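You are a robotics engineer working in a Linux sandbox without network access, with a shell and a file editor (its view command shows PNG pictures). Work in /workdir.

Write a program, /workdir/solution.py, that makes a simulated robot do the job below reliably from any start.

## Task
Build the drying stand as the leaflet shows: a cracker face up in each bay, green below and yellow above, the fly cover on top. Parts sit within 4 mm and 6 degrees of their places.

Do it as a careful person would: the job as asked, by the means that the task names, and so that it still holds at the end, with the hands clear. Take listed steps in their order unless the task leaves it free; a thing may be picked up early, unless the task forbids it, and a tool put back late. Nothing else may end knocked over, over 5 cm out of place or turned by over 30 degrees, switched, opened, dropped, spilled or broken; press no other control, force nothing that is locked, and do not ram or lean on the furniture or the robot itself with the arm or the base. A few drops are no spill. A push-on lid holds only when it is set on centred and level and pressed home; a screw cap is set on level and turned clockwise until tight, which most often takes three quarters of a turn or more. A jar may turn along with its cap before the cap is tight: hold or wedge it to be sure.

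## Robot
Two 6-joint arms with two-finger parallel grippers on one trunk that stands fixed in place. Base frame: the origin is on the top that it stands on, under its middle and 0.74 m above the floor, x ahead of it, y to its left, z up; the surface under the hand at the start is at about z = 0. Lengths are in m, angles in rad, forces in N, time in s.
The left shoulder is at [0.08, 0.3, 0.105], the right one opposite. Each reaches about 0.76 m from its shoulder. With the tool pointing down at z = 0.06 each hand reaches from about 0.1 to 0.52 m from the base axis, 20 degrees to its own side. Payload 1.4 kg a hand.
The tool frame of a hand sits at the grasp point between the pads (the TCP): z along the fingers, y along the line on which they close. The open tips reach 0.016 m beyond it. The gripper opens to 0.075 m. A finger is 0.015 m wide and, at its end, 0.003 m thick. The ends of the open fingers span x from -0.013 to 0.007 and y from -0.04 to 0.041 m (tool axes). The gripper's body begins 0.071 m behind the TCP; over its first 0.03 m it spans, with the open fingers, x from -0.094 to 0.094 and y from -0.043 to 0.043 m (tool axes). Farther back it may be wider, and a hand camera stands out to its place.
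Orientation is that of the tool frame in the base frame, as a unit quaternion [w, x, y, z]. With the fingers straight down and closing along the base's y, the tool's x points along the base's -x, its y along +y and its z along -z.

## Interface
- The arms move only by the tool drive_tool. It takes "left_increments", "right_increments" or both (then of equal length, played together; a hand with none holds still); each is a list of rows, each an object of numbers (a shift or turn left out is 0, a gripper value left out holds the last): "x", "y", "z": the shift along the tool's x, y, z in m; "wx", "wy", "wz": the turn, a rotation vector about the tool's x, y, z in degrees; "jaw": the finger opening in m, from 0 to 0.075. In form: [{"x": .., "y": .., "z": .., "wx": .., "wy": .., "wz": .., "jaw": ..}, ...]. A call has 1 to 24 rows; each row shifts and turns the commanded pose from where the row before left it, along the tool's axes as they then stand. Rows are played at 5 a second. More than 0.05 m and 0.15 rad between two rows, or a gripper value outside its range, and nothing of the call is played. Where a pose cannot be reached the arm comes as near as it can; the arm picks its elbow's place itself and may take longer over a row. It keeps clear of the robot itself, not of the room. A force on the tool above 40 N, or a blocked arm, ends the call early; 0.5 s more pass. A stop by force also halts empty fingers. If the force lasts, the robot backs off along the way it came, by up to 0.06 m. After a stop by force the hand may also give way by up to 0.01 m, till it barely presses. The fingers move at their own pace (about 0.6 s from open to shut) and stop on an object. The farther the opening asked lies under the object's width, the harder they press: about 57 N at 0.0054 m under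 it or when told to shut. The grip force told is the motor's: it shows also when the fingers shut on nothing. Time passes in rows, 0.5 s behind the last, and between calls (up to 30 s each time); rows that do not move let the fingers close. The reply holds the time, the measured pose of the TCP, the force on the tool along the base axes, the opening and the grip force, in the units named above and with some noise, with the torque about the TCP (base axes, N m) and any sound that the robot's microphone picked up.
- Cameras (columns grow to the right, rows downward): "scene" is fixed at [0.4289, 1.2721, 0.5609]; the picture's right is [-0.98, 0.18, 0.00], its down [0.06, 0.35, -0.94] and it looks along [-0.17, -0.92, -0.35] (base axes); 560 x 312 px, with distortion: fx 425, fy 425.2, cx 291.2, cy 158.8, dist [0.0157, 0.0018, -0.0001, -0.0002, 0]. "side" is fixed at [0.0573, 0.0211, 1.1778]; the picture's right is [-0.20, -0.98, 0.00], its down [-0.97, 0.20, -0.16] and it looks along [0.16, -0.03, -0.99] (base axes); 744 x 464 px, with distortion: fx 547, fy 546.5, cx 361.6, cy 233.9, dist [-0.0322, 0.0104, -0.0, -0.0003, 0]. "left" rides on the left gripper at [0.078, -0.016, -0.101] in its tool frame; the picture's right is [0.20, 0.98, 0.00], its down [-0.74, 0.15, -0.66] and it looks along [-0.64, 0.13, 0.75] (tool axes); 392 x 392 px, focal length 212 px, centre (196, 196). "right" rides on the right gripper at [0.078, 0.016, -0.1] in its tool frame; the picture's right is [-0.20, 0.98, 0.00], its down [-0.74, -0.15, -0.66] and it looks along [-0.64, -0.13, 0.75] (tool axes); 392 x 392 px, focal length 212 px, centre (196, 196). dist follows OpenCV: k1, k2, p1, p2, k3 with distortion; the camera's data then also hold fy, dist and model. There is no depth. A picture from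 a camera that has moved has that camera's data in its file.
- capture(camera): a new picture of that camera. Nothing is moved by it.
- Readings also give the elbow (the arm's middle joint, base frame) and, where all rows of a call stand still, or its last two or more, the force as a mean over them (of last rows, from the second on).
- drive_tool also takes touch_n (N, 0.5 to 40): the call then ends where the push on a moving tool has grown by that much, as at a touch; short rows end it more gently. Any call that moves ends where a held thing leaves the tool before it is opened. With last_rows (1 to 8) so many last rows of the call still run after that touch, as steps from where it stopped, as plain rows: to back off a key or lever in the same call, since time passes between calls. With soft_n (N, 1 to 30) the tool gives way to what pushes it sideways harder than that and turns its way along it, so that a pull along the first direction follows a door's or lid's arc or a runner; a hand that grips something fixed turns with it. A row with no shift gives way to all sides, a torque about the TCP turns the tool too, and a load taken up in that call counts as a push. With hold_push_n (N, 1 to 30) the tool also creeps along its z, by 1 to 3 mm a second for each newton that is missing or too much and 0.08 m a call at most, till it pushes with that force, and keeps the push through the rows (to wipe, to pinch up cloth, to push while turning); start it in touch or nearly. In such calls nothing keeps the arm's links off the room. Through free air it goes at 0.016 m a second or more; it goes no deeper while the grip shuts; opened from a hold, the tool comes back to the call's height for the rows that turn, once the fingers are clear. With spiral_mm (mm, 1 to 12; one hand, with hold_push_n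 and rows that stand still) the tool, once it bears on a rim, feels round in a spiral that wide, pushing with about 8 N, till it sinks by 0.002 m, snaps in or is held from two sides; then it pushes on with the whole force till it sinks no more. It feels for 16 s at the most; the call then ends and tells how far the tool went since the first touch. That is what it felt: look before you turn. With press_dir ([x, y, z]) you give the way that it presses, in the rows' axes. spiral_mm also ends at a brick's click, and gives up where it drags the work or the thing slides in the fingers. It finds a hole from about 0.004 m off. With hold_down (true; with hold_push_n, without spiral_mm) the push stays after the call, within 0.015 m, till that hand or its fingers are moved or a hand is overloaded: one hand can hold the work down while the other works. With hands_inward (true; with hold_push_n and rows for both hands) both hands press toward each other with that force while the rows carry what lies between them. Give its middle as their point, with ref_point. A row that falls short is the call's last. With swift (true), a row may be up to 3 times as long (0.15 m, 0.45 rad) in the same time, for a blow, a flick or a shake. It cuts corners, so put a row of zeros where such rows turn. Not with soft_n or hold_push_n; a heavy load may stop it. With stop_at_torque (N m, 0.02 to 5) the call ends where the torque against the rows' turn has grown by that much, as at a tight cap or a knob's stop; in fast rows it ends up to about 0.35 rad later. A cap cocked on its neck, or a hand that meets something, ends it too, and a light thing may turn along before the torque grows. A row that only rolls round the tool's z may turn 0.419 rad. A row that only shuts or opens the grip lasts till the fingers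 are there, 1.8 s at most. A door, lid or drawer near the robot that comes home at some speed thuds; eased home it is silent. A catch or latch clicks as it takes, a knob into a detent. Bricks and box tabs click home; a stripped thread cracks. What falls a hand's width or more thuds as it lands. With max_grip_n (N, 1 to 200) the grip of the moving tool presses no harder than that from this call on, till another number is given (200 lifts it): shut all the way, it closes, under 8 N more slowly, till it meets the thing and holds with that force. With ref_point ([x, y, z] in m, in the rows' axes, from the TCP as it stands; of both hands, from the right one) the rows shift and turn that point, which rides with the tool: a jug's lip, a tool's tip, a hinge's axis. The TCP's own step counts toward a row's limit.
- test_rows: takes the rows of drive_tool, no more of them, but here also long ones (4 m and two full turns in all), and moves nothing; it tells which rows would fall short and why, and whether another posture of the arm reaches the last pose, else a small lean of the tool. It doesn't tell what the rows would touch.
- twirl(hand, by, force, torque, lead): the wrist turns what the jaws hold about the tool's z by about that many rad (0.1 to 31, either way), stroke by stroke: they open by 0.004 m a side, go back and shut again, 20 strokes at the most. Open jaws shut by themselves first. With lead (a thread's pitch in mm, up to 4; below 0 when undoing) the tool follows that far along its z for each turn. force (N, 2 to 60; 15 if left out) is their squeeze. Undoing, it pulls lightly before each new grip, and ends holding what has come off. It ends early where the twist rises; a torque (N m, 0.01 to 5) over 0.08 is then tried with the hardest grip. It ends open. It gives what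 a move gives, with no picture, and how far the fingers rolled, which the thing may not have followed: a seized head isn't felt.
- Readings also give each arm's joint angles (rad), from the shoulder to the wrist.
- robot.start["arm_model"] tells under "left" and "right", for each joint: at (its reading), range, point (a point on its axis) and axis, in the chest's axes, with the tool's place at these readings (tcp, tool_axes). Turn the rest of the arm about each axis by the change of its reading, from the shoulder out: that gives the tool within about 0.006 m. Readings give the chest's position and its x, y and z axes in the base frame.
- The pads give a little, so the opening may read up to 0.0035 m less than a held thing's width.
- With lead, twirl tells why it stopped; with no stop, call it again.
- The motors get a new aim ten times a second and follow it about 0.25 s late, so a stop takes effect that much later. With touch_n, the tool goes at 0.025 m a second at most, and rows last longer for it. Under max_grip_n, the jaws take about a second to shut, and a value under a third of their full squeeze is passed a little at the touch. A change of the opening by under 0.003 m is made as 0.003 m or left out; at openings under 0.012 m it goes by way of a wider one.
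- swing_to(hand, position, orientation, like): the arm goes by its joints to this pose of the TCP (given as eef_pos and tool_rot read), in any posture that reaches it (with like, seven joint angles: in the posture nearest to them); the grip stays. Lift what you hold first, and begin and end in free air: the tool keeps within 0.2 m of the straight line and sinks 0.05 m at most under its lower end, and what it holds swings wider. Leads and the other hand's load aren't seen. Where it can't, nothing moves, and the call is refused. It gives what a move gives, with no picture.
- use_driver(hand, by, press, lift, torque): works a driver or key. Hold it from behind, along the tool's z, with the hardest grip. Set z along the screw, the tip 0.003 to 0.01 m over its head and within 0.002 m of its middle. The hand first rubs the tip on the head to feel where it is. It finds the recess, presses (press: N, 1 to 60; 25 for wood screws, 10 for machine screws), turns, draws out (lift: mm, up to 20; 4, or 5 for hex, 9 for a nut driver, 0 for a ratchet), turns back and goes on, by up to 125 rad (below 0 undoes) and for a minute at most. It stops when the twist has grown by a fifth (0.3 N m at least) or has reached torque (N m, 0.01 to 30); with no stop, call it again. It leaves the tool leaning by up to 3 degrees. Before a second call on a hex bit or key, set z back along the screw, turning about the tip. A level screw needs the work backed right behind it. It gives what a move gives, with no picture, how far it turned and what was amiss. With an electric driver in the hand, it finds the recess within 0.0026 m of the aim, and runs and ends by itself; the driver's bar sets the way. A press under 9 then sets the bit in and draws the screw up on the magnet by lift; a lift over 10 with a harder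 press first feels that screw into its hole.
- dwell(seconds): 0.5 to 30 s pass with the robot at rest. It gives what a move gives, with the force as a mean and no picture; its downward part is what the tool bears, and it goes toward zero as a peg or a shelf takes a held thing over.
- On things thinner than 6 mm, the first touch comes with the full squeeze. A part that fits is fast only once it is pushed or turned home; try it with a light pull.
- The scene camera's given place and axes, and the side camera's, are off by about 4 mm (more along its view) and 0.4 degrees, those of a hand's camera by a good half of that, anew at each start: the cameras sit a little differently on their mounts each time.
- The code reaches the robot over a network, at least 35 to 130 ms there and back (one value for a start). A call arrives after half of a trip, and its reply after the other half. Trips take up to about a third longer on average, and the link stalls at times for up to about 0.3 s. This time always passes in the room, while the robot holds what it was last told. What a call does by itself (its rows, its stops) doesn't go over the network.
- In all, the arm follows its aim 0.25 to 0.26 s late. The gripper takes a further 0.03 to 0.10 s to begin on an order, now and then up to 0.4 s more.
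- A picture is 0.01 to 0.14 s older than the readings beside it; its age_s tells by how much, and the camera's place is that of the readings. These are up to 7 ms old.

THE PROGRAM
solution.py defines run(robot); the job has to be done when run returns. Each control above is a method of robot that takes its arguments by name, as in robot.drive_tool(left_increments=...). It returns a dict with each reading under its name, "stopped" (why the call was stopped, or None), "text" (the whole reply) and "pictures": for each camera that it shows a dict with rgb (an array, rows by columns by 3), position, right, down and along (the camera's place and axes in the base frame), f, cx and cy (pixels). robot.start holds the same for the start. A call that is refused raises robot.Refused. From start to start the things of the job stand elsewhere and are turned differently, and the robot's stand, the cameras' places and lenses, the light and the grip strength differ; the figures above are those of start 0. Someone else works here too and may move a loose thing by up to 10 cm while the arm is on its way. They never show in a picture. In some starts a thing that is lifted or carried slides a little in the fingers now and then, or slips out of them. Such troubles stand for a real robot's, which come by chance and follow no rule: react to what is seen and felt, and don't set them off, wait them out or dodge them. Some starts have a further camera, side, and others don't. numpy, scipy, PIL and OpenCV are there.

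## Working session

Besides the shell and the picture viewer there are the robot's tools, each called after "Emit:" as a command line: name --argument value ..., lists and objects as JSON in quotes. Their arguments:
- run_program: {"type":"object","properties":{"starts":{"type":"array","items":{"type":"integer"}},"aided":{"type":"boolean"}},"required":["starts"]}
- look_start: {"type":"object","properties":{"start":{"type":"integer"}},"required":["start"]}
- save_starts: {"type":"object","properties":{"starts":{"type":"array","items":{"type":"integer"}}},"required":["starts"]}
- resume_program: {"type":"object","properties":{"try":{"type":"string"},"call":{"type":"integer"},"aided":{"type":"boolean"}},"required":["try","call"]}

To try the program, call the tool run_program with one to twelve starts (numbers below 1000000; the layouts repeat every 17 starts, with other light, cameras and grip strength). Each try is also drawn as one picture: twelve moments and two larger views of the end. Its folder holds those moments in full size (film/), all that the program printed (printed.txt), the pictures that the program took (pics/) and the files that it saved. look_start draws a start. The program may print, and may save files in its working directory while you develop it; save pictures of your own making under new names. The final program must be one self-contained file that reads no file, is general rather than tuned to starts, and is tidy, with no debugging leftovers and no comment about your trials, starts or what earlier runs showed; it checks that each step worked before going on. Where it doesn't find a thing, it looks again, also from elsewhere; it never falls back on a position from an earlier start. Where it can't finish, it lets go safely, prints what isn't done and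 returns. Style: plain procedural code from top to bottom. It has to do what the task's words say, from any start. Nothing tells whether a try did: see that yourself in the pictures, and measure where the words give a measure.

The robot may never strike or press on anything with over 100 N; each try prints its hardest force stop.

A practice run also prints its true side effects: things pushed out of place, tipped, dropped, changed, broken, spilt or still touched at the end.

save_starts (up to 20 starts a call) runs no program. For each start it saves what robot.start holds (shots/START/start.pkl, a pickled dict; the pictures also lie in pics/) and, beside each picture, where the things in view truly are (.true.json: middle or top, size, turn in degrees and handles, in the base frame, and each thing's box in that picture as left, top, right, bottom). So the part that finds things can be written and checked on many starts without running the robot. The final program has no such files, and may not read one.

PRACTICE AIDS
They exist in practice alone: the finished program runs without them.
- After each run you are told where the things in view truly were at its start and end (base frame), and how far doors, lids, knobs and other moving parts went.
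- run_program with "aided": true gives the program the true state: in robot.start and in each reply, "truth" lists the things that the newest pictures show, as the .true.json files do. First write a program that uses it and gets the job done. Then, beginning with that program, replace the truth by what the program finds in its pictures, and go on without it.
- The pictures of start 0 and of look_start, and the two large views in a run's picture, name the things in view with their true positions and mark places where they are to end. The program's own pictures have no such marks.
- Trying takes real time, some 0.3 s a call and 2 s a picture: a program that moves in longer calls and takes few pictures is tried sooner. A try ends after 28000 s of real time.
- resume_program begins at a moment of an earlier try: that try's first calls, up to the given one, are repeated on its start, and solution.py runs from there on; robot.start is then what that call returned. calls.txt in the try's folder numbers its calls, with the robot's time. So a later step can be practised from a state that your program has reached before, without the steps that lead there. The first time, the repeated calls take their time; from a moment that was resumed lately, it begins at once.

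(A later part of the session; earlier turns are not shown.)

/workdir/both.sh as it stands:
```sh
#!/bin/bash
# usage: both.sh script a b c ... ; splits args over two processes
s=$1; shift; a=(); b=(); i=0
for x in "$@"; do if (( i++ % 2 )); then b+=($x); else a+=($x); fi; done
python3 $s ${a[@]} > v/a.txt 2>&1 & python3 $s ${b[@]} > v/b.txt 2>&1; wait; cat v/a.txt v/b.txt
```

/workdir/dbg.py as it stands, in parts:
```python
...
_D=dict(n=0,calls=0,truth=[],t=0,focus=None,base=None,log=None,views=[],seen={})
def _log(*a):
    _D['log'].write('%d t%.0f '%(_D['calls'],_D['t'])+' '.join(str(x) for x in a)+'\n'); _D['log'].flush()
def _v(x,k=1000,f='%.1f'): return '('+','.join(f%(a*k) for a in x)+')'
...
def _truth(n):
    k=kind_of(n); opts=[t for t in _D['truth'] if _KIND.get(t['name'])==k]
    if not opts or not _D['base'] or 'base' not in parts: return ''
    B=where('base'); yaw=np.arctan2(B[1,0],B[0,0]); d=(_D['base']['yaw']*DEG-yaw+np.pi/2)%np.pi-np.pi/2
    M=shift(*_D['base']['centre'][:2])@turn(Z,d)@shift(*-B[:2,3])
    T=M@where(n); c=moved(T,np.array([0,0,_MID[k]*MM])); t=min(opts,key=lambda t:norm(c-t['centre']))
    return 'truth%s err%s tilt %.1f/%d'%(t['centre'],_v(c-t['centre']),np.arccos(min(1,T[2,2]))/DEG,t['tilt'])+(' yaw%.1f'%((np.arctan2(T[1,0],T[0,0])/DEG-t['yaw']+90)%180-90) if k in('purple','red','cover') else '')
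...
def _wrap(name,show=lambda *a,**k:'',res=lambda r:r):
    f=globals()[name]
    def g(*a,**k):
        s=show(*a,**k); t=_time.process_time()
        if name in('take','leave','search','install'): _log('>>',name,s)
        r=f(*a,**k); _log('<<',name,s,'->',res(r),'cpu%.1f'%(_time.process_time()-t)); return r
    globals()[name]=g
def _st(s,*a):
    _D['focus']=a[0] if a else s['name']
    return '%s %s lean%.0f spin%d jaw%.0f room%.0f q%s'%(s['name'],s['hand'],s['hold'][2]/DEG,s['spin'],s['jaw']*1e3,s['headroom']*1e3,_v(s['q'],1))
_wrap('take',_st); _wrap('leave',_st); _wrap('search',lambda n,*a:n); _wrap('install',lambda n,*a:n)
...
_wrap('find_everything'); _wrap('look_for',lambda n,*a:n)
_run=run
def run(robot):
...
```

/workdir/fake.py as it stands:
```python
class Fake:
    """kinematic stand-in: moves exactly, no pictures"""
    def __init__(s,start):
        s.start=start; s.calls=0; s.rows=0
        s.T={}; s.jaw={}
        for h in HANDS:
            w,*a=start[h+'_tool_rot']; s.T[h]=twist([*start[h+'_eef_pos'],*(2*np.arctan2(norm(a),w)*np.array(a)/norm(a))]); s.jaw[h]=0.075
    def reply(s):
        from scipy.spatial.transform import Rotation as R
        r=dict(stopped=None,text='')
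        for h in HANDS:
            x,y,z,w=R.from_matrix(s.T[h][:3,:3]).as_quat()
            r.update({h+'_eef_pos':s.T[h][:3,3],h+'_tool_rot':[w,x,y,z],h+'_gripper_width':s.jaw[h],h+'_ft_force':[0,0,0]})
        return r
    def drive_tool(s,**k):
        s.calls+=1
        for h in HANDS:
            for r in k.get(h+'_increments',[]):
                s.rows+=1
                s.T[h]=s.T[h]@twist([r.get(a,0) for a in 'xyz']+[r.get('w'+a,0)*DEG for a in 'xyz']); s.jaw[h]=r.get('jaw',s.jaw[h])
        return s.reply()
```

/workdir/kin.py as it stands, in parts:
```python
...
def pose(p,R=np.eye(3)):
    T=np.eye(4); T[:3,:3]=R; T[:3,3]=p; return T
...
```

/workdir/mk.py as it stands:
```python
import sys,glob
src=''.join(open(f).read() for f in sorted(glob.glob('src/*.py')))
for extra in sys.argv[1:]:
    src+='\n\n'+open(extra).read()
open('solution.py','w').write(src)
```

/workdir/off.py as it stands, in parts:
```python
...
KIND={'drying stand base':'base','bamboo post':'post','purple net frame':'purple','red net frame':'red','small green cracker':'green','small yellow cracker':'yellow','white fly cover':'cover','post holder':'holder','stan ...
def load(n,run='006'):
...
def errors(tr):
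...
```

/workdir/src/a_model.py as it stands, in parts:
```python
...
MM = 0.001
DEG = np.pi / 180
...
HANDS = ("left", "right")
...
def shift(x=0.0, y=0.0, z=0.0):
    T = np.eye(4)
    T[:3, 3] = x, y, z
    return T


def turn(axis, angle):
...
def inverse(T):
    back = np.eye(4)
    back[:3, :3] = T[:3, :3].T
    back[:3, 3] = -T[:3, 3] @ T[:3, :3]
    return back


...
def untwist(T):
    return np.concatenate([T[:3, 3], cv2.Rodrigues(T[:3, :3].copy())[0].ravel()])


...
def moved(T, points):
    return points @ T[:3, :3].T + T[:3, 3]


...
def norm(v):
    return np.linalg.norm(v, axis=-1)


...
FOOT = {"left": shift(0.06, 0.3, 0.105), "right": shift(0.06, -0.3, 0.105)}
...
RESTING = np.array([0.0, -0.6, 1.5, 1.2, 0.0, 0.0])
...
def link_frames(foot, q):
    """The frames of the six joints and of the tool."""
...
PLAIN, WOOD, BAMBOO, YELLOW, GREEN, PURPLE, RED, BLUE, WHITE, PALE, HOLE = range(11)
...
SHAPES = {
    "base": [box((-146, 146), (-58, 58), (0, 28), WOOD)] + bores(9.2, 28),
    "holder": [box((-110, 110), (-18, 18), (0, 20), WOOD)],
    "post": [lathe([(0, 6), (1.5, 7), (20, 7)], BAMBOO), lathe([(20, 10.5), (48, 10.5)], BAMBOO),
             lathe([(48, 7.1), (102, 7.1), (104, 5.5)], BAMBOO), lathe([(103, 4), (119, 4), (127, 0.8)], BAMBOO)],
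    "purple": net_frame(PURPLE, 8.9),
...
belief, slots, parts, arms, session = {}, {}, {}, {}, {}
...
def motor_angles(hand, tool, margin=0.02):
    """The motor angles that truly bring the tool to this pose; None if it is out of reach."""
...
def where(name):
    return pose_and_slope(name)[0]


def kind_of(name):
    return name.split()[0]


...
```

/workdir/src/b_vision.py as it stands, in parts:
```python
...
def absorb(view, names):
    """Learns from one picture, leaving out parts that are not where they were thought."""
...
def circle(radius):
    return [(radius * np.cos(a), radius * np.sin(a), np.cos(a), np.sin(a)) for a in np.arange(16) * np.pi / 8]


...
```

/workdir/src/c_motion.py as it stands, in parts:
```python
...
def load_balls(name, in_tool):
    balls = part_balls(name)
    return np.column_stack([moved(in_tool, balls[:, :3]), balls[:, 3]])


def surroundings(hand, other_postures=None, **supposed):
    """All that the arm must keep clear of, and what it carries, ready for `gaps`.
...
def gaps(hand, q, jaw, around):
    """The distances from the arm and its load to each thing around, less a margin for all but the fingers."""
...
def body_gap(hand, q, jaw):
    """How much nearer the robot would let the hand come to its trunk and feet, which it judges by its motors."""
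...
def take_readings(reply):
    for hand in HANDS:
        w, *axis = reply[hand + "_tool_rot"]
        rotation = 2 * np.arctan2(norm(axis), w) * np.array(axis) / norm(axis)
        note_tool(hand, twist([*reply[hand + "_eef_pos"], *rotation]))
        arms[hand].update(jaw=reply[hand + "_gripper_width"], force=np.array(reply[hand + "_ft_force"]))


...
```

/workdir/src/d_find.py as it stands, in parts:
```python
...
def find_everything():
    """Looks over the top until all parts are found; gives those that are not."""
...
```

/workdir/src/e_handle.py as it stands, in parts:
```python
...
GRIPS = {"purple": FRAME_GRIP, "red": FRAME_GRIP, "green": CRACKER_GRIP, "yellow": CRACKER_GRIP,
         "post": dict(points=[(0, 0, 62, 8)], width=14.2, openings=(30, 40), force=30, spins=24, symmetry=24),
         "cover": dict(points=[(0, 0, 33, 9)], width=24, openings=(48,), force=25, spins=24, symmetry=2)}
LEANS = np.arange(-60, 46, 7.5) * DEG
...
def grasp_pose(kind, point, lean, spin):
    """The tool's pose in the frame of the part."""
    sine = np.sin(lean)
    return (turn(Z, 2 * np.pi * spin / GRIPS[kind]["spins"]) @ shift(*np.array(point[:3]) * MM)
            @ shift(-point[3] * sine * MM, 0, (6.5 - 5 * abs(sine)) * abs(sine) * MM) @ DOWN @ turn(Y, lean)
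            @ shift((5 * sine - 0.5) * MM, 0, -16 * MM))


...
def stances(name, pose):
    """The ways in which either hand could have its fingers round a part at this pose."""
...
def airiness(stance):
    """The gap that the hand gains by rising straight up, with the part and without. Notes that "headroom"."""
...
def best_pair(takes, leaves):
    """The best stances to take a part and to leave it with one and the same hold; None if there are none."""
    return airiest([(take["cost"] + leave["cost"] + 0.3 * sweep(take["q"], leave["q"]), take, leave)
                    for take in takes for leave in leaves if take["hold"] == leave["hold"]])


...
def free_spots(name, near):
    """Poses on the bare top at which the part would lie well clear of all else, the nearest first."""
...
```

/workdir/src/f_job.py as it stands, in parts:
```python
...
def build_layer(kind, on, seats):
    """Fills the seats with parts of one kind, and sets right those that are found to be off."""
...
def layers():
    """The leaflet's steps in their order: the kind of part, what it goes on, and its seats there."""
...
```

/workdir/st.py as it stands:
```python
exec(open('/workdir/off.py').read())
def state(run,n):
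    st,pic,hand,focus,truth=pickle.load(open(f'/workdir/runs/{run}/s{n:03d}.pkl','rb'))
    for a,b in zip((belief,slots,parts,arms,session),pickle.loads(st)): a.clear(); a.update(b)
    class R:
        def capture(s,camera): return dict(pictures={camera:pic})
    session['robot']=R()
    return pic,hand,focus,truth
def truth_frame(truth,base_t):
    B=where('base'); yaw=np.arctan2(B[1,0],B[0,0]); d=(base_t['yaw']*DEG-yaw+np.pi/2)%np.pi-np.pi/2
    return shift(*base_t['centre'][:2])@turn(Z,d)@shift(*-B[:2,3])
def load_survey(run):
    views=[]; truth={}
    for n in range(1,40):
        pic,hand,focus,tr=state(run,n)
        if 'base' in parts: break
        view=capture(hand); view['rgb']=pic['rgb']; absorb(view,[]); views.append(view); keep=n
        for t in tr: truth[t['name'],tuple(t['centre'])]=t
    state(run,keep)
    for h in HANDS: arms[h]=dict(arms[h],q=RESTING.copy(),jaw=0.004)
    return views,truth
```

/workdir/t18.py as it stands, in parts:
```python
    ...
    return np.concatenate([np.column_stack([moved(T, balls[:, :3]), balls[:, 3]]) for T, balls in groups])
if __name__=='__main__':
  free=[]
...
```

```bash
cd /workdir && python3 - <<'E'
s=open('dbg.py').read()
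i=s.index("def _st(s,*a):"); j=s.index("_run=run")
s=s[:i]+'''def _st(s,wary):
    _D['focus']=s['name']
    return '%s %s lean%.0f jaw%.0f room%.0f q%s wary%d'%(s['name'],s['hand'],s['hold'][2]/DEG,s['jaw']*1e3,s['headroom']*1e3,_v(s['q'],1),wary)
def _lv(h,n,on,pose):
    _D['focus']=n
    return '%s %s on %s %s'%(n,h,on,_v(pose[:3,3],f='%.0f'))
def _ds(s): return s and '%s %s jaw%.0f room%.0f cost%.1f q%s'%(s['name'],s['hand'],s['jaw']*1e3,s['headroom']*1e3,s['cost'],_v(s['q'],1))
_wrap('take',_st); _wrap('leave',_lv); _wrap('search',lambda n,*a:n); _wrap('install',lambda n,*a:n); _wrap('inspect',lambda n:n)
_wrap('travel',lambda h,q,*a:h[0]+_v(q,1)); _wrap('plan_move',res=lambda r:(_ds(r[0]),r[1] is not None and 'RELAY'+_v(r[1][:2,3]))); _wrap('leaving_stance',res=_ds)
_wrap('go_to_view',lambda h,*a,**k:h); _wrap('set_down',lambda h,n:n)
_in_place=in_place
def in_place(name,seat,strict):
    r=_in_place(name,seat,strict); e=untwist(inverse(seat)@where(name))
    if norm(e[:3])<0.03: _log('in_place',name,_v(e[:3]),_v(e[3:5],1/DEG),'doubt%d'%parts[name]['doubt'],_truth(name),r or 'OFF')
    return r
_wrap('set_jaw',lambda h,o,*a:'%s %.0f'%(h[0],o*1e3),lambda r:' '.join('%.1f/%.0fN'%(arms[h]['jaw']*1e3,_D['last'][h+'_finger_force']) for h in HANDS))
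_wrap('find_everything'); _wrap('look_for',lambda n,*a:n)
'''+s[j:]
s=s.replace("if name in('take','leave','search','install')","if name in('take','leave','search','install','inspect')")
open('dbg.py','w').write(s)
E
cat > t9.py <<'E'
exec(open('st.py').read())
for run in sys.argv[1:]:
    n=int(run.split('start')[1])
    if run.startswith('006'):
        views,tr=load(n)
        for v in views: absorb(v,[])
    else:
        views,tr=load_survey(run); tr={(KIND[k[0]],k[1]):v for k,v in tr.items() if k[0] in KIND}
    session['failures']=[]
    t=time.time()
    survey=lambda s: views if s==0 else []
    print('==',n,find_everything(),round(time.time()-t,1))
    print(errors(tr))
    pickle.dump((belief,slots,parts,arms,{k:v for k,v in session.items() if k!='robot'}),open(f'v/state{n}.pkl','wb'))
E
cat > t10.py <<'E'
exec(open('off.py').read()); exec(open('fake.py').read())
def restore_state(n):
    st=pickle.load(open(f'v/state{n}.pkl','rb'))
    for a,b in zip((belief,slots,parts,arms,session),st): a.clear(); a.update(b)
def desc(s): return 'j%.0f h%.0f c%.1f'%(s['jaw']*1e3,s['headroom']*1e3,s['cost'])
class Fk(Fake):
    def __init__(s):
        s.calls=s.rows=0; s.T={h:link_frames(FOOT[h],arms[h]['q'])[-1] for h in HANDS}; s.jaw={h:0.004 for h in HANDS}
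def dry(n):
    """runs build with the belief as truth"""
    global examine,look,holding,set_jaw,go_to_view,travel,leaving_stance,plan_move
    restore_state(n); session['robot']=R=Fk(); take_readings(R.reply())
    for kind,on,seats in layers():
        t=time.time(); ok=build_layer(kind,on,seats); print(' [%s %s %.0fs]'%(kind,ok,time.time()-t),flush=True)
    print(R.calls,R.rows)
examine=lambda *a,**k: True
look=lambda h: dict(pose=where('camera '+h))
_sj=set_jaw
def set_jaw(hand,opening,force=200):
    if opening==0: opening=GRIPS[kind_of(session['focus'])]['width']*MM
    _sj(hand,opening,force)
_pm=plan_move
def plan_move(names,goal):
    s,spot=_pm(names,goal)
    if s is None: print(' NO PLAN',names,[len(stances(m,where(m))) for m in names],len(stances(names[0],goal)),end='')
    else: session['focus']=s['name']; print(' %s %s l%.0f %s%s'%(s['name'],s['hand'][0],s['hold'][2]/DEG,desc(s),'' if spot is None else ' RELAY %s'%spot[:2,3]),end='')
    return s,spot
_ls=leaving_stance
def leaving_stance(*a):
    s=_ls(*a); print(' > '+(desc(s) if s else 'NO STANCE'),end=';'); return s
_tr=travel
def travel(h,q,*a):
    r=_tr(h,q,*a)
    if not r: print(' (noroute %s)'%h[0],end='')
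    return r
_gv=go_to_view
def go_to_view(h,*a,**k):
    r=_gv(h,*a,**k)
    if not r: print(' (noview %s)'%h[0],end='')
    return r
if __name__=='__main__':
    for n in map(int,sys.argv[1:]): print('==',n); dry(n)
E
python3 mk.py dbg.py && python3 -c "import solution" && time ./both.sh t9.py 009_start22 009_start23 009_start24 009_start25 009_start26 009_start28 009_start29 009_start30 009_start31 009_start32 009_start33 009_start37 008_start18 008_start19 008_start21 008_start27 006_start0 2>&1 | cut -c1-400
```

```text
== 22 [] 18.3
base(-8,5,0 y0.4) holder(-0,-1,0 y0.9) post 0(1,-1,-0 t0/0) post 1(0,-1,-0 t0/0) post 2(-1,-1,-0 t0/0) post 3(-1,-1,-0 t0/0) purple(3,0,0 y0.5) red(4,0,0 y0.5) board(-2,1,0 y0.9) cover(0,3,0 y0.6) green 0(-1,-3,0 t0/0) green 1(-3,1,0 t0/0) green 2(-3,3,-0 t16/17) yellow 0(-3,-2,0 t0/0) yellow 1(-1,2,0 t11/11) yellow 2(-2,1,0 t0/0)
== 24 [] 17.5
base(-5,0,0 y0.2) holder(-0,-0,0 y0.3) post 0(0,-1,-0 t0/0) post 1(0,-1,-0 t0/0) post 2(-0,-1,-0 t0/0) post 3(-1,-1,-0 t0/0) purple(2,0,0 y0.2) red(2,-0,0 y-0.1) board(-1,0,0 y0.5) cover(-1,2,0 y0.3) green 0(-3,3,0 t0/0) green 1(-2,-1,0 t0/0) green 2(-2,2,0 t0/0) yellow 0(-1,-0,0 t0/0) yellow 1(-1,1,0 t0/0) yellow 2(-1,2,0 t11/11)
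== 26 [] 18.1
base(-2,1,0 y-0.1) holder(0,-0,0 y-0.1) post 0(-0,-1,-0 t0/0) post 1(-1,-0,-0 t0/0) post 2(0,-0,-0 t0/0) post 3(-0,-0,-0 t0/0) purple(-1,0,0 y0.1) red(-1,-1,0 y-0.6) board(1,0,0 y-0.5) cover(-1,-1,0 y-0.2) green 0(-0,-0,-0 t12/12) green 1(-0,-1,0 t0/0) green 2(-0,-1,0 t0/0) yellow 0(-0,1,0 t0/0) yellow 1(1,-0,0 t0/0) yellow 2(0,-2,0 t0/0)
== 29 [] 16.8
base(7,3,0 y-0.1) holder(-0,-0,0 y-0.0) post 0(0,-1,-0 t0/0) post 1(0,-1,-0 t0/0) post 2(-1,-1,-0 t0/0) post 3(-1,-1,-0 t0/0) purple(1,-0,0 y-0.1) red(1,-1,0 y0.6) board(-0,1,0 y-0.0) cover(-0,1,0 y0.2) green 0(-0,2,0 t0/0) green 1(-2,-0,0 t0/0) green 2(-1,1,0 t0/0) yellow 0(-1,0,0 t0/0) yellow 1(-0,-1,0 t0/0) yellow 2(-1,-0,0 t0/0)
== 31 [] 16.4
base(8,-4,0 y-0.6) holder(-0,2,0 y-0.9) post 0(-1,2,-0 t0/0) post 1(-1,1,-0 t0/0) post 2(0,1,-0 t0/0) post 3(1,1,-0 t0/0) purple(-2,0,0 y-0.3) red(-4,-0,0 y-0.4) board(3,1,0 y-0.5) cover(-1,-0,0 y-0.5) green 0(2,2,0 t0/0) green 1(4,-1,0 t0/0) green 2(3,1,-1 t14/14) yellow 0(0,2,0 t0/0) yellow 1(2,0,0 t0/0) yellow 2(3,-0,0 t0/0)
== 33 [] 15.5
base(2,2,0 y0.3) holder(-1,-1,0 y0.4) post 0(0,-1,-0 t0/0) post 1(-0,-1,-0 t0/0) post 2(0,-0,-0 t0/0) post 3(-0,-1,-0 t0/0) purple(1,-1,0 y-0.2) red(2,-1,0 y0.7) board(-2,0,0 y0.0) cover(-0,1,0 y-0.1) green 0(-2,1,0 t0/0) green 1(-2,-1,0 t0/0) green 2(-2,0,0 t0/0) yellow 0(0,-1,0 t0/0) yellow 1(-2,0,0 t0/0) yellow 2(-1,-1,0 t0/0)
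== 18 [] 16.2
base(5,2,0 y-0.4) holder(-1,-0,0 y0.5) post 0(-1,-0,-0 t0/0) post 1(-0,-1,-0 t0/0) post 2(-0,0,-0 t0/0) post 3(-0,-0,-0 t0/0) purple(0,-0,0 y-0.3) red(1,-1,0 y0.0) board(-1,-0,0 y0.3) cover(-1,0,0 y0.1) green 0(-1,-1,0 t0/0) green 1(-1,1,0 t0/0) green 2(-2,-1,0 t0/0) yellow 0(-1,-0,-0 t10/10) yellow 1(-1,-1,0 t0/0) yellow 2(-2,-1,0 t0/0)
== 21 [] 16.1
base(-3,3,0 y0.3) holder(-0,-0,0 y0.1) post 0(0,0,-0 t0/0) post 1(-1,-1,-0 t0/0) post 2(-0,-1,-0 t0/0) post 3(-0,-1,-0 t0/0) purple(0,0,0 y0.4) red(1,-1,0 y0.2) board(0,1,0 y-0.2) cover(-0,0,0 y-0.0) green 0(-2,-0,0 t0/0) green 1(0,-2,0 t0/17) green 2(-1,1,0 t16/15) yellow 0(-1,0,0 t0/0) yellow 1(-0,0,0 t0/0) yellow 2(1,1,0 t0/0)
== 0 [] 16.1
base(13,-2,0 y-0.2) holder(1,1,0 y-0.0) post 0(0,1,-0 t0/0) post 1(0,1,-0 t0/0) post 2(0,1,-0 t0/0) post 3(-0,1,-0 t0/0) purple(-1,0,0 y-0.5) red(-2,0,0 y-0.8) board(0,0,0 y0.3) cover(0,-0,0 y-0.6) green 0(0,1,0 t0/0) green 1(0,1,0 t13/13) green 2(2,0,-0 t14/15) yellow 0(-0,3,0 t0/0) yellow 1(1,-0,0 t0/0) yellow 2(-0,-0,-0 t12/12)
== 23 [] 17.5
base(8,5,0 y0.7) holder(1,-1,0 y0.7) post 0(2,-1,-0 t0/0) post 1(1,-1,-0 t0/0) post 2(1,-1,-0 t0/0) post 3(1,-1,-0 t0/0) purple(3,0,0 y0.5) red(4,0,0 y0.7) board(-1,2,0 y0.4) cover(1,1,0 y0.7) green 0(-1,-2,0 t0/0) green 1(-4,1,0 t16/16) green 2(-2,2,0 t16/16) yellow 0(-2,-1,0 t0/0) yellow 1(-1,1,0 t0/0) yellow 2(-1,1,0 t0/0)
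== 25 [] 17.0
base(-2,-2,0 y-0.0) holder(0,0,0 y-0.2) post 0(0,-0,-0 t0/0) post 1(-0,0,-0 t0/0) post 2(0,0,-0 t0/0) post 3(0,1,-0 t0/0) purple(-1,-0,0 y-0.2) red(-1,-1,0 y-0.4) board(1,0,0 y0.1) cover(0,0,0 y-0.1) green 0(0,-0,0 t0/0) green 1(-0,-0,0 t11/12) green 2(-1,0,0 t0/0) yellow 0(1,0,0 t0/0) yellow 1(1,1,-0 t12/12) yellow 2(1,-0,0 t0/0)
== 28 [] 18.2
base(-2,2,0 y-0.1) holder(0,-0,0 y-0.0) post 0(0,-1,-0 t0/0) post 1(0,-1,-0 t0/0) post 2(0,-0,-0 t0/0) post 3(0,-0,-0 t0/0) purple(0,-1,0 y0.0) red(-0,-1,0 y0.1) board(0,1,0 y-0.5) cover(0,-0,0 y0.4) green 0(0,-1,1 t10/9) green 1(-1,-0,0 t0/0) green 2(-0,-1,0 t0/0) yellow 0(-1,-1,-0 t10/10) yellow 1(-0,-1,0 t0/0) yellow 2(1,-0,0 t0/0)
== 30 [] 16.4
base(-0,1,0 y-0.7) holder(-0,0,0 y0.2) post 0(-0,-0,-0 t0/0) post 1(0,1,-0 t0/0) post 2(-0,0,-0 t0/0) post 3(1,0,-0 t0/0) purple(-1,0,0 y-0.2) red(-2,-1,0 y-0.7) board(2,-0,0 y0.4) cover(-0,-1,0 y-0.6) green 0(-0,1,0 t0/0) green 1(0,-0,0 t0/0) green 2(-0,1,0 t0/0) yellow 0(-1,1,0 t0/0) yellow 1(1,-1,-0 t12/12) yellow 2(2,-0,-0 t15/15)
== 32 [] 15.5
base(-1,2,0 y-0.1) holder(1,1,0 y0.3) post 0(1,0,-0 t0/0) post 1(0,0,-0 t0/0) post 2(1,-0,-0 t0/0) post 3(1,0,-0 t0/0) purple(0,-1,0 y-0.3) red(-0,-0,0 y-0.5) board(1,1,0 y-0.0) cover(-0,-0,0 y0.0) green 0(-0,0,0 t0/0) green 1(1,1,0 t0/0) green 2(2,1,-0 t12/12) yellow 0(-0,-1,0 t0/0) yellow 1(2,-1,0 t0/0) yellow 2(1,0,0 t0/0)
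== 37 [] 15.3
base(-3,4,0 y-0.3) holder(0,-1,0 y0.3) post 0(1,-0,-0 t0/0) post 1(0,0,-0 t0/0) post 2(0,-1,-0 t0/0) post 3(1,-0,-0 t0/0) purple(1,-0,0 y0.4) red(2,-1,0 y-0.3) board(0,1,0 y-0.3) cover(0,1,0 y0.1) green 0(-1,-1,0 t0/0) green 1(-0,1,0 t0/0) green 2(0,1,0 t13/13) yellow 0(0,-0,0 t0/0) yellow 1(-0,1,0 t0/0) yellow 2(0,0,0 t0/0)
== 19 [] 15.3
base(10,4,0 y0.2) holder(0,0,0 y0.4) post 0(-0,-1,-0 t0/0) post 1(0,-1,-0 t0/0) post 2(-0,-1,-0 t0/0) post 3(-0,-1,-0 t0/0) purple(1,-1,0 y0.1) red(1,-1,0 y0.5) board(-1,0,0 y-0.3) cover(1,1,0 y-0.2) green 0(1,-0,0 t0/0) green 1(-1,0,0 t0/0) green 2(-1,0,1 t14/14) yellow 0(0,-0,0 t0/0) yellow 1(-1,-0,0 t0/0) yellow 2(1,-1,-1 t14/14)
== 27 [] 15.4
base(-9,4,0 y0.3) holder(0,-1,0 y0.6) post 0(1,-1,-0 t0/0) post 1(1,-1,-0 t0/0) post 2(0,-1,-0 t0/0) post 3(-1,-1,-0 t0/0) purple(3,0,0 y0.7) red(4,-0,0 y0.8) board(-2,1,0 y0.7) cover(1,1,0 y0.2) green 0(-3,-2,0 t0/0) green 1(-1,4,0 t0/0) green 2(-4,0,0 t0/0) yellow 0(-1,-2,0 t0/0) yellow 1(1,-1,0 t0/0) yellow 2(-0,2,-0 t15/15)
real	2m34.646s
user	4m41.583s
sys	0m3.961s
```

```bash
cd /workdir && time ./both.sh t10.py 32 30 23 25 2>&1 | cut -c1-600
```

```text
== 32
 post 3 r l15 j40 h65 c0.3 > j40 h55 c0.2; post 2 r l7 j40 h65 c0.2 > j40 h65 c0.2; post 1 r l7 j40 h65 c0.3 > j40 h65 c0.2; post 0 r l-15 j40 h75 c0.3 > j40 h55 c0.2; [post True 10s]
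 purple r l-7 j26 h45 c1.1 > j26 h95 c0.8; [purple True 3s]
 green 0 r l-38 j75 h45 c1.0 > j62 h45 c2.2; green 1 l l-30 j75 h45 c1.5 > j62 h45 c1.8; green 2 r l-60 j75 h75 c2.5 > j62 h45 c2.6; [green True 12s]
 red r l-15 j26 h45 c1.1 > j26 h45 c0.8; [red True 2s]
 yellow 0 r l-15 j75 h45 c0.8 > j62 h45 c2.0; yellow 1 l l-38 j75 h45 c1.0 > j62 h45 c1.8; yellow 2 r l-22 j75 h45 c1.4 > j62 h45 c1.9; [yellow True 8s]
 cover r l-30 j48 h45 c0.7 > j48 h45 c0.7; [cover True 2s]
304 2047
== 23
 post 3 r l-7 j40 h65 c0.2 > j40 h55 c0.2; post 2 r l-15 j40 h55 c0.3 > j40 h55 c0.2; post 1 r l-15 j40 h75 c0.3 > j40 h55 c0.2; post 0 r l-15 j40 h65 c0.3 > j40 h55 c0.2; [post True 11s]
 purple r l-7 j26 h45 c1.1 > j26 h95 c0.8; [purple True 2s]
 green 0 r l0 j75 h45 c0.9 > j62 h45 c2.1; green 1 l l-38 j75 h45 c1.6 > j62 h45 c1.8; NO PLAN ['green 2'] [2] 58 [green False 20s]
 red r l-15 j26 h45 c1.1 > j26 h45 c0.8; [red True 3s]
 yellow 0 r l-15 j75 h45 c0.8 > j62 h45 c2.0; yellow 2 r l-30 j75 h45 c1.5 > j62 h45 c1.8; yellow 1 l l-30 j75 h45 c1.5 > j62 h45 c1.9; [yellow True 10s]
 cover r l-38 j48 h45 c0.8 > j48 h45 c0.6; [cover True 2s]
281 1978
== 30
 post 0 l l-15 j40 h55 c0.3 > j40 h55 c0.2; post 3 l l15 j40 h65 c0.3 > j40 h65 c0.2; post 1 l l15 j40 h65 c0.3 > j40 h55 c0.2; post 2 l l15 j40 h65 c0.2 > j40 h55 c0.2; [post True 17s]
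 purple l l-15 j26 h45 c1.2 > j26 h95 c0.8; [purple True 3s]
 green 0 l l7 j75 h45 c0.8 > j62 h45 c2.6; green 1 l l-15 j75 h45 c1.5 > j62 h45 c1.9; green 2 l l-7 j75 h85 c1.6 > j62 h45 c2.1; [green True 10s]
 red r l-22 j26 h45 c1.1 > j26 h45 c0.8; [red True 2s]
 yellow 1 l l-22 j75 h45 c0.8 > j62 h45 c1.9; yellow 0 l l-22 j75 h45 c1.0 > j62 h45 c1.9; yellow 2 l l-15 j75 h45 c1.0 > j62 h45 c2.0; [yellow True 7s]
 cover l l-22 j48 h45 c0.6 > j48 h45 c0.6; [cover True 2s]
295 2085
== 25
 post 0 r l15 j40 h65 c0.2 > j40 h55 c0.2; post 3 l l15 j40 h65 c0.2 > j40 h55 c0.2; post 2 r l-15 j40 h65 c0.2 > j40 h55 c0.2; post 1 l l15 j40 h65 c0.2 > j40 h55 c0.2; [post True 14s]
 purple r l-15 j26 h45 c1.1 RELAY [ 0.29 -0.18] > j26 h45 c1.0; purple l l0 j26 h45 c2.4 > j26 h75 c0.9; [purple True 8s]
 green 0 l l-30 j75 h45 c0.9 > j62 h45 c2.1; green 2 l l-30 j75 h45 c1.6 > j62 h45 c1.8; green 1 l l15 j75 h45 c0.8 > j62 h45 c2.4; [green True 10s]
 red r l-22 j26 h45 c1.1 > j26 h45 c0.8; [red True 2s]
 yellow 1 l l-22 j75 h45 c0.6 > j62 h45 c1.9; yellow 0 r l-30 j75 h45 c0.9 > j62 h45 c1.8; yellow 2 l l-15 j75 h45 c1.4 > j62 h45 c2.0; [yellow True 8s]
 cover l l-22 j48 h45 c0.7 > j48 h45 c0.6; [cover True 3s]
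332 2425
real	1m26.634s
user	2m45.623s
sys	0m4.957s
```

```bash
cd /workdir && cat > t25.py <<'E'
exec(open('t10.py').read().split("if __name__")[0])
from collections import Counter
n=int(sys.argv[1]); restore_state(n)
for m in parts:
    if kind_of(m) in MID: T=where(m); print(m,T[:3,3],round(np.degrees(np.arctan2(T[1,0],T[0,0]))),end=' | ')
print()
name=sys.argv[2]
for g in sys.argv[3:]: del parts[g]
pose=where(name); grip=GRIPS[kind_of(name)]
labels=[m for m in parts for p in SHAPES[kind_of(m)] if p['colour']!=HOLE]+['other','self','clutter','body']
for hand in HANDS:
    around=surroundings(hand,[RESTING],**{name:pose}); c=Counter(); best=[]
    for point,lean,spin in product(grip['points'],LEANS,range(grip['spins'])):
        grasp=grasp_pose(kind_of(name),point,lean,spin); q=motor_angles(hand,pose@grasp,0.08)
        if q is None or motor_angles(hand,shift(z=0.03)@pose@grasp,0.048) is None: c['reach']+=1; continue
        o=[]
        for jaw in np.array(grip['openings'])*MM:
            g=np.append(gaps(hand,q,jaw,around),body_gap(hand,q,jaw)+4*MM); o.append((g.min(),labels[g.argmin()],jaw))
        g,l,j=max(o); c[l if g<0.8*MM else 'ok']+=1; best.append((round(g*1e3,1),l,j,round(lean/DEG),spin,q.round(1)))
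    print(hand,c); 
    for b in sorted(best,key=lambda b:-b[0])[:8]: print('  ',b)
E
python3 t25.py 23 "green 2" "green 0" "green 1"; ls runs/009_start23 | head -8; grep -n "take green 2\|RELAY\|plan_move" runs/009_start23/log.txt | head -30
```

```text
base [ 0.342 -0.134  0.   ] 91 | holder [ 0.202 -0.187  0.   ] 71 | post 0 [ 0.174 -0.265  0.005] 71 | post 1 [ 0.193 -0.213  0.005] 71 | post 2 [ 0.211 -0.161  0.005] 71 | post 3 [ 0.229 -0.109  0.005] 71 | purple [ 0.37 -0.39  0.  ] 1 | red [ 0.488 -0.567  0.   ] 19 | board [0.366 0.121 0.   ] 3 | cover [ 0.478 -0.165  0.   ] 86 | green 0 [0.06  0.122 0.   ] 0 | green 1 [0.303 0.201 0.007] 93 | green 2 [0.458 0.211 0.008] 93 | yellow 0 [0.171 0.006 0.   ] 0 | yellow 1 [0.368 0.077 0.008] 0 | yellow 2 [0.454 0.082 0.008] 0 | 
left Counter({'reach': 184, 'clutter': 174, 'yellow 2': 1, 'ok': 1})
   (np.float64(3.6), 'board', np.float64(0.068), 45, 11, array([-0.5,  0.7,  1.4,  1.1, -0.5,  1.2]))
   (np.float64(0.7), 'yellow 2', np.float64(0.075), -60, 23, array([-0.4,  0.7,  1.4,  1.3, -0.7, -1.9]))
   (np.float64(-0.1), 'clutter', np.float64(0.075), 38, 12, array([-0.4,  0.8,  1.1,  1.4, -0.3,  1.1]))
   (np.float64(-0.1), 'clutter', np.float64(0.075), 45, 10, array([-0.5,  0.5,  1.8,  0.8, -0.5,  1.5]))
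   (np.float64(-1.0), 'clutter', np.float64(0.075), -60, 22, array([-0.5,  0.5,  1.8,  0.8, -0.8, -1.6]))
   (np.float64(-3.4), 'clutter', np.float64(0.075), -52, 23, array([-0.4,  0.6,  1.5,  1.2, -0.6, -1.8]))
   (np.float64(-5.4), 'clutter', np.float64(0.075), 38, 11, array([-0.5,  0.6,  1.5,  1.1, -0.4,  1.3]))
   (np.float64(-8.0), 'clutter', np.float64(0.075), 45, 9, array([-0.5,  0.4,  2.1,  0.5, -0.5,  1.8]))
right Counter({'reach': 356, 'clutter': 2, 'yellow 1': 1, 'ok': 1})
   (np.float64(2.7), 'post 1', np.float64(0.075), -60, 23, array([ 0.9,  1.1,  0.7,  0.6, -0.3, -0.4]))
   (np.float64(-3.7), 'yellow 1', np.float64(0.075), -60, 22, array([ 0.9,  1. ,  0.9,  0.4, -0.1, -0.3]))
   (np.float64(-12.9), 'clutter', np.float64(0.068), -60, 21, array([ 1. ,  1. ,  1. ,  0.4,  0.2, -0.1]))
   (np.float64(-19.1), 'clutter', np.float64(0.068), -60, 20, array([1. , 1. , 0.9, 0.4, 0.5, 0.1]))
calls.txt
film
film.png
log.txt
o014.jpg
o015.jpg
o016.jpg
o017.jpg
50:38 t77 << plan_move  -> True cpu1.7
94:81 t146 << plan_move  -> True cpu1.1
140:128 t205 << plan_move  -> True cpu0.8
185:173 t260 << plan_move  -> True cpu0.5
230:217 t314 << plan_move  -> True cpu0.1
297:280 t383 << plan_move  -> True cpu1.6
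341:323 t441 << plan_move  -> True cpu1.1
387:369 t506 << plan_move  -> True cpu1.0
388:369 t506 >> take green 2 left lean-15 spin11 jaw75 room55 q(-0.1,0.5,1.5,1.1,0.6,1.7)
406:387 t535 << take green 2 left lean-15 spin11 jaw75 room55 q(-0.1,0.5,1.5,1.1,0.6,1.7) -> True cpu3.2
433:415 t574 << plan_move  -> True cpu0.1
464:439 t624 << plan_move  -> True cpu0.1
511:488 t678 << plan_move  -> True cpu1.9
553:531 t739 << plan_move  -> True cpu0.9
601:579 t809 << plan_move  -> True cpu0.7
649:629 t885 << plan_move  -> True cpu0.3
658:637 t904 << plan_move  -> True cpu0.2
689:662 t950 << plan_move  -> True cpu0.2
```

```bash
cd /workdir && cat > t26.py <<'E'
exec(open('t10.py').read().split("if __name__")[0])
ims=[]
for n in map(int,sys.argv[1:]):
    restore_state(n); pts=session['clutter'].data; pts=pts[pts[:,2]<1]
    im=np.full((450,400,3),255,np.uint8); P=lambda p:(int(400-(p[1]+0.05)*500),int(450-(p[0])*600*5/6))
    for p in pts[np.argsort(pts[:,2])]: cv2.circle(im,P(p),2,(int(255-p[2]*1900),0,int(p[2]*1900)),-1)
    for m in parts:
        if kind_of(m) in MID:
            for p in load_balls(m,where(m)): cv2.circle(im,P(p),1,(0,160,0),-1)
    cv2.putText(im,str(n),(5,20),0,0.7,(0,0,0),2); ims.append(im)
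cv2.imwrite('v/a.png',np.hstack(ims))
E
python3 t26.py 23 32 37; ls runs/009_start23/film runs/009_start23/pics | head -20; ls shots/6/pics
```

```text
runs/009_start23/film:
00_0s.png
01_37s.png
02_63s.png
03_125s.png
04_182s.png
05_252s.png
06_312s.png
07_434s.png
08_603s.png
09_786s.png
10_876s.png
11_1012s.png

runs/009_start23/pics:
000_left.json
000_left.png
000_right.json
000_right.png
000_scene.json
000_left.json
000_left.png
000_left.true.json
000_right.json
000_right.png
000_right.true.json
000_scene.json
000_scene.png
000_scene.true.json
000_side.json
000_side.png
000_side.true.json
```

View /workdir/v/a.png

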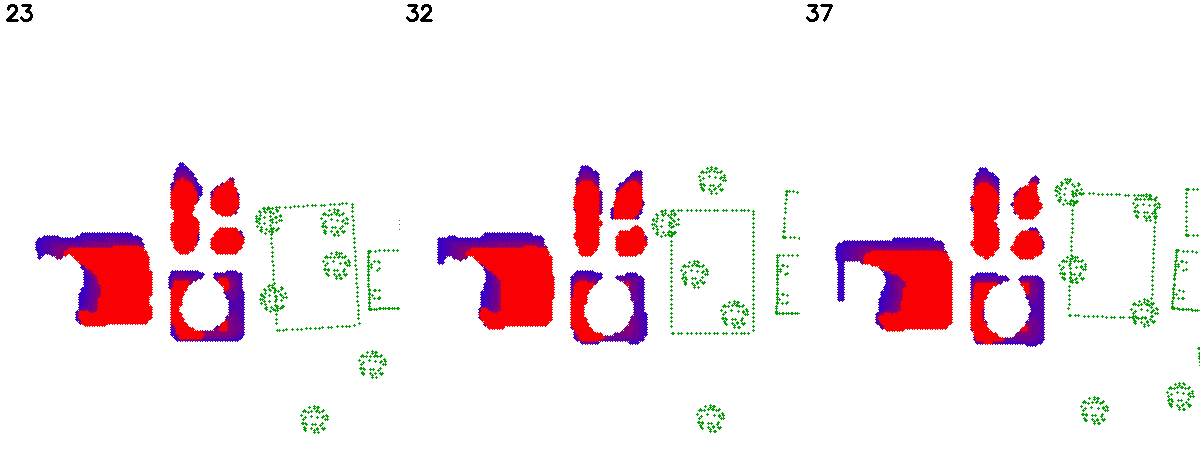

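```bash
cd /workdir && python3 - <<'E'
import json,cv2,numpy as np
d=json.load(open('shots/6/pics/000_side.true.json'))
for t in (d if isinstance(d,list) else d.get('things',d)): print(t['name'],t.get('centre'),t.get('size'))
a=cv2.imread('shots/6/pics/000_side.png'); b=cv2.imread('runs/009_start23/film/07_434s.png'); print(a.shape,b.shape)
cv2.imwrite('v/a.png',np.hstack([cv2.resize(a[60:330,100:450],None,fx=2,fy=2),cv2.resize(b,(int(b.shape[1]*540/b.shape[0]),540))]))
E
```

```text
drying stand base [0.334, -0.139, 0.014] [0.292, 0.116, 0.028]
bamboo post [0.221, -0.113, 0.069] [0.021, 0.021, 0.127]
bamboo post [0.202, -0.165, 0.069] [0.021, 0.021, 0.127]
bamboo post [0.184, -0.217, 0.069] [0.021, 0.021, 0.127]
bamboo post [0.165, -0.269, 0.069] [0.021, 0.021, 0.127]
purple net frame [0.36, -0.395, 0.008] [0.292, 0.092, 0.016]
small green cracker [0.299, 0.197, 0.013] [0.055, 0.055, 0.012]
small green cracker [0.054, 0.119, 0.006] [0.055, 0.055, 0.012]
small green cracker [0.453, 0.205, 0.013] [0.055, 0.055, 0.012]
red net frame [0.476, -0.572, 0.008] [0.292, 0.092, 0.016]
small yellow cracker [0.165, 0.002, 0.006] [0.055, 0.055, 0.012]
small yellow cracker [0.362, 0.071, 0.014] [0.055, 0.055, 0.012]
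small yellow cracker [0.447, 0.076, 0.014] [0.055, 0.055, 0.012]
white fly cover [0.469, -0.172, 0.026] [0.224, 0.092, 0.052]
pink cracker sleeve [0.411, 0.293, 0.063] [0.05, 0.05, 0.126]
green cracker sleeve [0.411, 0.375, 0.063] [0.05, 0.05, 0.126]
(464, 744, 3) (400, 640, 3)
```

View /workdir/v/a.png

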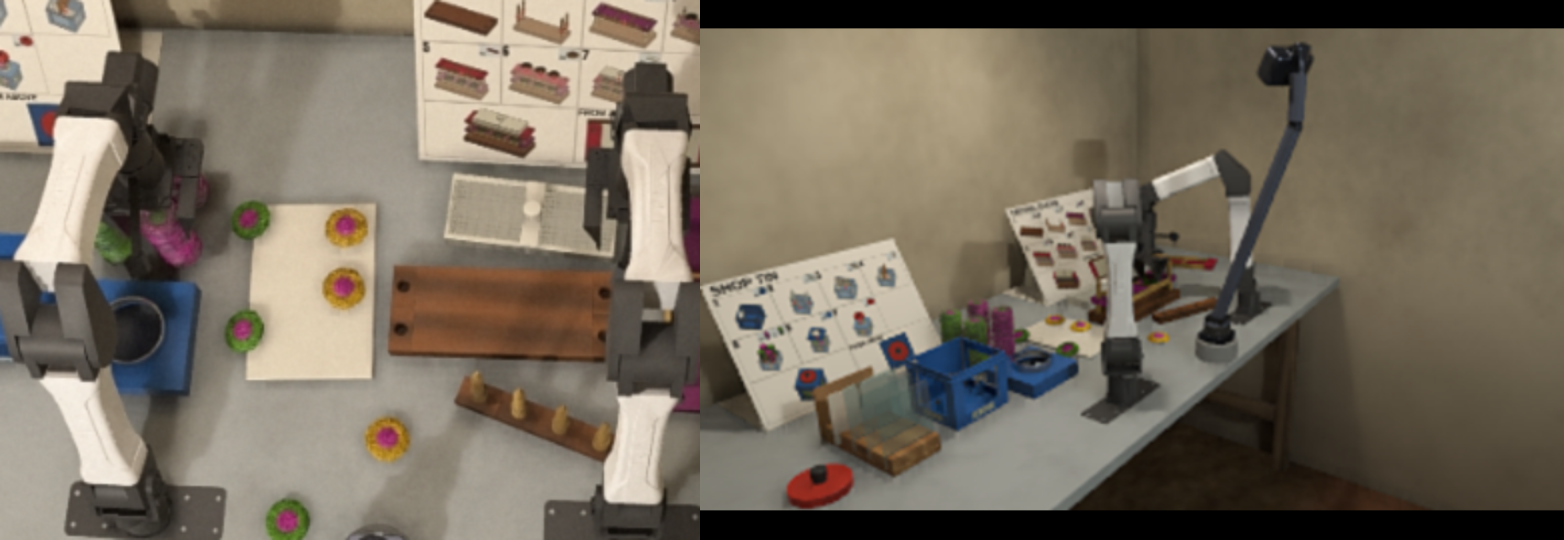

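```bash
cd /workdir && cat > t27.py <<'E'
exec(open('t10.py').read().split("if __name__")[0])
for run in sorted(_g.glob('runs/00[89]_start*')):
    n=int(run.split('start')[1]); sl={}; base=None
    for k in range(1,14):
        for t in pickle.load(open(f'{run}/s{k:03d}.pkl','rb'))[4]:
            if 'sleeve' in t['name']: sl[tuple(t['centre'])]=t
            if t['name']=='drying stand base': base=t
    restore_state(n)
    B=where('base'); yaw=np.arctan2(B[1,0],B[0,0]); d=(base['yaw']*DEG-yaw+np.pi/2)%np.pi-np.pi/2
    M=inverse(shift(*base['centre'][:2])@turn(Z,d)@shift(*-B[:2,3]))
    out=[]
    for c,t in sorted(sl.items()):
        if c[1]>0.33: continue
        a=np.linspace(np.pi,2*np.pi,13)
        for z in (0.04,0.08,0.126):
            ring=np.column_stack([np.cos(a),np.sin(a),0*a])
            p=moved(M,np.array([c[0],c[1],z])+ring*(0.025+0.02))
            dd=(session['clutter'].query(p)[0]-0.02)*1000
            out.append('%.0f..%.0f'%(dd.min(),dd.max()))
        out.append('%s|'%(c[:2],))
    print(n,' '.join(out))
E
python3 t27.py
```

```text
18 
19 -7..0 -7..4 -6..4 (0.361, 0.243)| -16..2 -18..5 -14..5 (0.361, 0.325)| -16..-0 -11..0 -10..1 (0.443, 0.325)|
21 
27 
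22 -9..0 -10..0 -9..1 (0.411, 0.293)|
23 -10..1 -9..6 -8..7 (0.411, 0.293)|
24 
25 
26 
28 
29 
30 
31 
32 -13..0 -15..5 -12..5 (0.411, 0.293)|
33 
37 -9..0 -10..-0 -9..1 (0.411, 0.293)|
```

```bash
cd /workdir && cat > t28.py <<'E'
exec(open('t10.py').read().split("if __name__")[0])
n=int(sys.argv[1]); restore_state(n); name=sys.argv[2]
for g in sys.argv[3:]: del parts[g]
labels=[m for m in parts for p in SHAPES[kind_of(m)] if p['colour']!=HOLE]+['other','self','clutter','body']
for s in stances(name,where(name)):
    print(s['hand'],s['hold'][2]/DEG,s['jaw'],airiness(s),s['headroom'])
    for h in np.arange(0.015,0.15,0.01):
        q=motor_angles(s['hand'],shift(z=h)@s['pose']@s['grasp'],0.03)
        if q is None: print('unreach'); break
        g=gaps(s['hand'],q,s['jaw'],s['around']); print('%.0f:%.1f %s'%(h*1e3,g.min()*1e3,labels[g.argmin()]),end=', ')
    print()
pose=where(name); grip=GRIPS[kind_of(name)]; hand='left'
around=surroundings(hand,[RESTING],**{name:pose})
for lean in LEANS:
    row=''
    for spin in range(24):
        grasp=grasp_pose(kind_of(name),grip['points'][0],lean,spin); q=motor_angles(hand,pose@grasp,0.08)
        row+='   .' if q is None else '%4.0f'%(max(gaps(hand,q,j*MM,around)[-1] for j in (62,68,75))*1e3+12)
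    print('%3.0f'%(lean/DEG),row)
E
python3 t28.py 23 "green 2" "green 0" "green 1"
```

```text
left 45.0 0.075 0.018000000000000002 0.045000000000000005
15:11.7 green 2, 25:18.5 green 2, 35:24.6 clutter, 45:24.3 clutter, 55:24.2 clutter, 65:24.3 clutter, 75:24.5 clutter, 85:24.6 clutter, 95:24.3 clutter, unreach

right -59.99999999999999 0.075 0 0
15:2.1 post 1, 25:1.0 post 1, unreach

-60    .   .   .   .   .   .   .   .   .   .   .   .   . -39 -35 -31 -31 -21 -21 -18  -7  -1  11  23
-52    .   .   .   .   .   .   .   .   .   .   .   . -37 -36 -35 -32 -31 -21 -21 -18 -18  -9  -3   9
-45    .   .   .   .   .   .   .   .   .   .   .   . -32 -36 -35 -33 -33 -24 -21 -19 -19 -20 -12  -5
-38   -9   .   .   .   .   .   .   .   .   .   .   . -24 -34 -36 -37 -34 -27 -20 -17 -18 -19 -19 -18
-30  -19   .   .   .   .   .   .   .   .   .   . -19 -20 -24 -26 -25 -21 -18 -19 -18 -17 -19 -21 -19
-22  -22   .   .   .   .   .   .   .   .   .   . -22 -19 -16 -16 -12 -14 -20 -22 -21 -19 -20 -19 -21
-15  -22 -23   .   .   .   .   .   .   .   .   . -15  -8 -14 -16 -12 -11 -18 -22 -21 -24 -20 -21 -22
 -7  -22 -28   .   .   .   .   .   .   .   . -18  -6 -11 -19 -19 -11 -10 -14 -22 -19 -21 -24 -24 -24
  0  -23 -31   .   .   .   .   .   .   .   . -20  -9 -17 -19 -19 -15 -10 -14 -21 -24 -34 -35 -33 -30
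  7  -24 -34   .   .   .   .   .   .   .   . -19 -15 -18 -18 -19 -15 -12 -15 -20 -22 -33 -36 -35 -33
 15  -24 -34   .   .   .   .   .   .   . -18 -19 -17 -18 -19 -18   .   .   .   .   .   . -34 -36 -34
 22  -36 -38   .   .   .   .   .   .   .  -8 -11 -14 -12 -11   .   .   .   .   .   .   .   . -35 -37
 30  -37 -37   .   .   .   .   .   .   .  -6  -6  -4  -1   .   .   .   .   .   .   .   .   .   . -36
 38  -39 -39   .   .   .   .   .   .   .  -0   3   7  12   .   .   .   .   .   .   .   .   .   . -36
 45  -38 -39   .   .   .   .   .   .   .   4  12  20   .   .   .   .   .   .   .   .   .   .   .   .
```

```bash
cd /workdir && cat > t29.py <<'E'
exec(open('t10.py').read().split("if __name__")[0])
_pm2=plan_move
def plan_move(names,goal):
    r=_pm2(names,goal)
    if r[0] is None:
        name=names[0]; own=stances(name,where(name)); leaves=stances(name,goal)
        print([(s['hand'],round(s['hold'][2]/DEG),airiness(s)) for s in own])
        print(sorted({(s['hand'],round(s['hold'][2]/DEG)) for s in leaves}))
        for spot in free_spots(name,(where(name)[:3,3]+goal[:3,3])/2*[0.8,1,0]):
            h=stances(name,spot); print(spot[:2,3],len(h),bool(best_pair(own,h)),bool(best_pair(h,leaves)))
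        sys.exit()
    return r
dry(23)
E
python3 t29.py | tail -18 | cut -c1-400
```

```text
 purple r l-7 j26 h45 c1.1 > j26 h95 c0.8; [purple True 2s]
 green 0 r l0 j75 h45 c0.9 > j62 h45 c2.1; green 1 l l-38 j75 h45 c1.6 > j62 h45 c1.8; NO PLAN ['green 2'] [2] 58[('left', 45, np.float64(0.018000000000000002)), ('right', -60, 0)]
[('left', -60), ('left', -52), ('left', -22), ('left', -15), ('right', -60), ('right', -52), ('right', -45), ('right', -38), ('right', -30), ('right', -22), ('right', -15), ('right', -7), ('right', 0), ('right', 7), ('right', 15)]
[0.179 0.094] 272 False True
[0.175 0.126] 260 False True
[0.147 0.131] 243 False True
[0.202 0.124] 254 False True
[0.175 0.187] 152 False True
[0.168 0.205] 116 False True
[0.114 0.114] 220 False True
[0.131 0.075] 222 False True
[ 0.478 -0.   ] 46 False True
[ 0.131 -0.088] 214 False True
[ 0.153 -0.072] 236 False True
[ 0.498 -0.009] 29 False True
[0.153 0.253] 8 False True
[0.109 0.05 ] 190 False True
[ 0.127 -0.134] 202 False True
```

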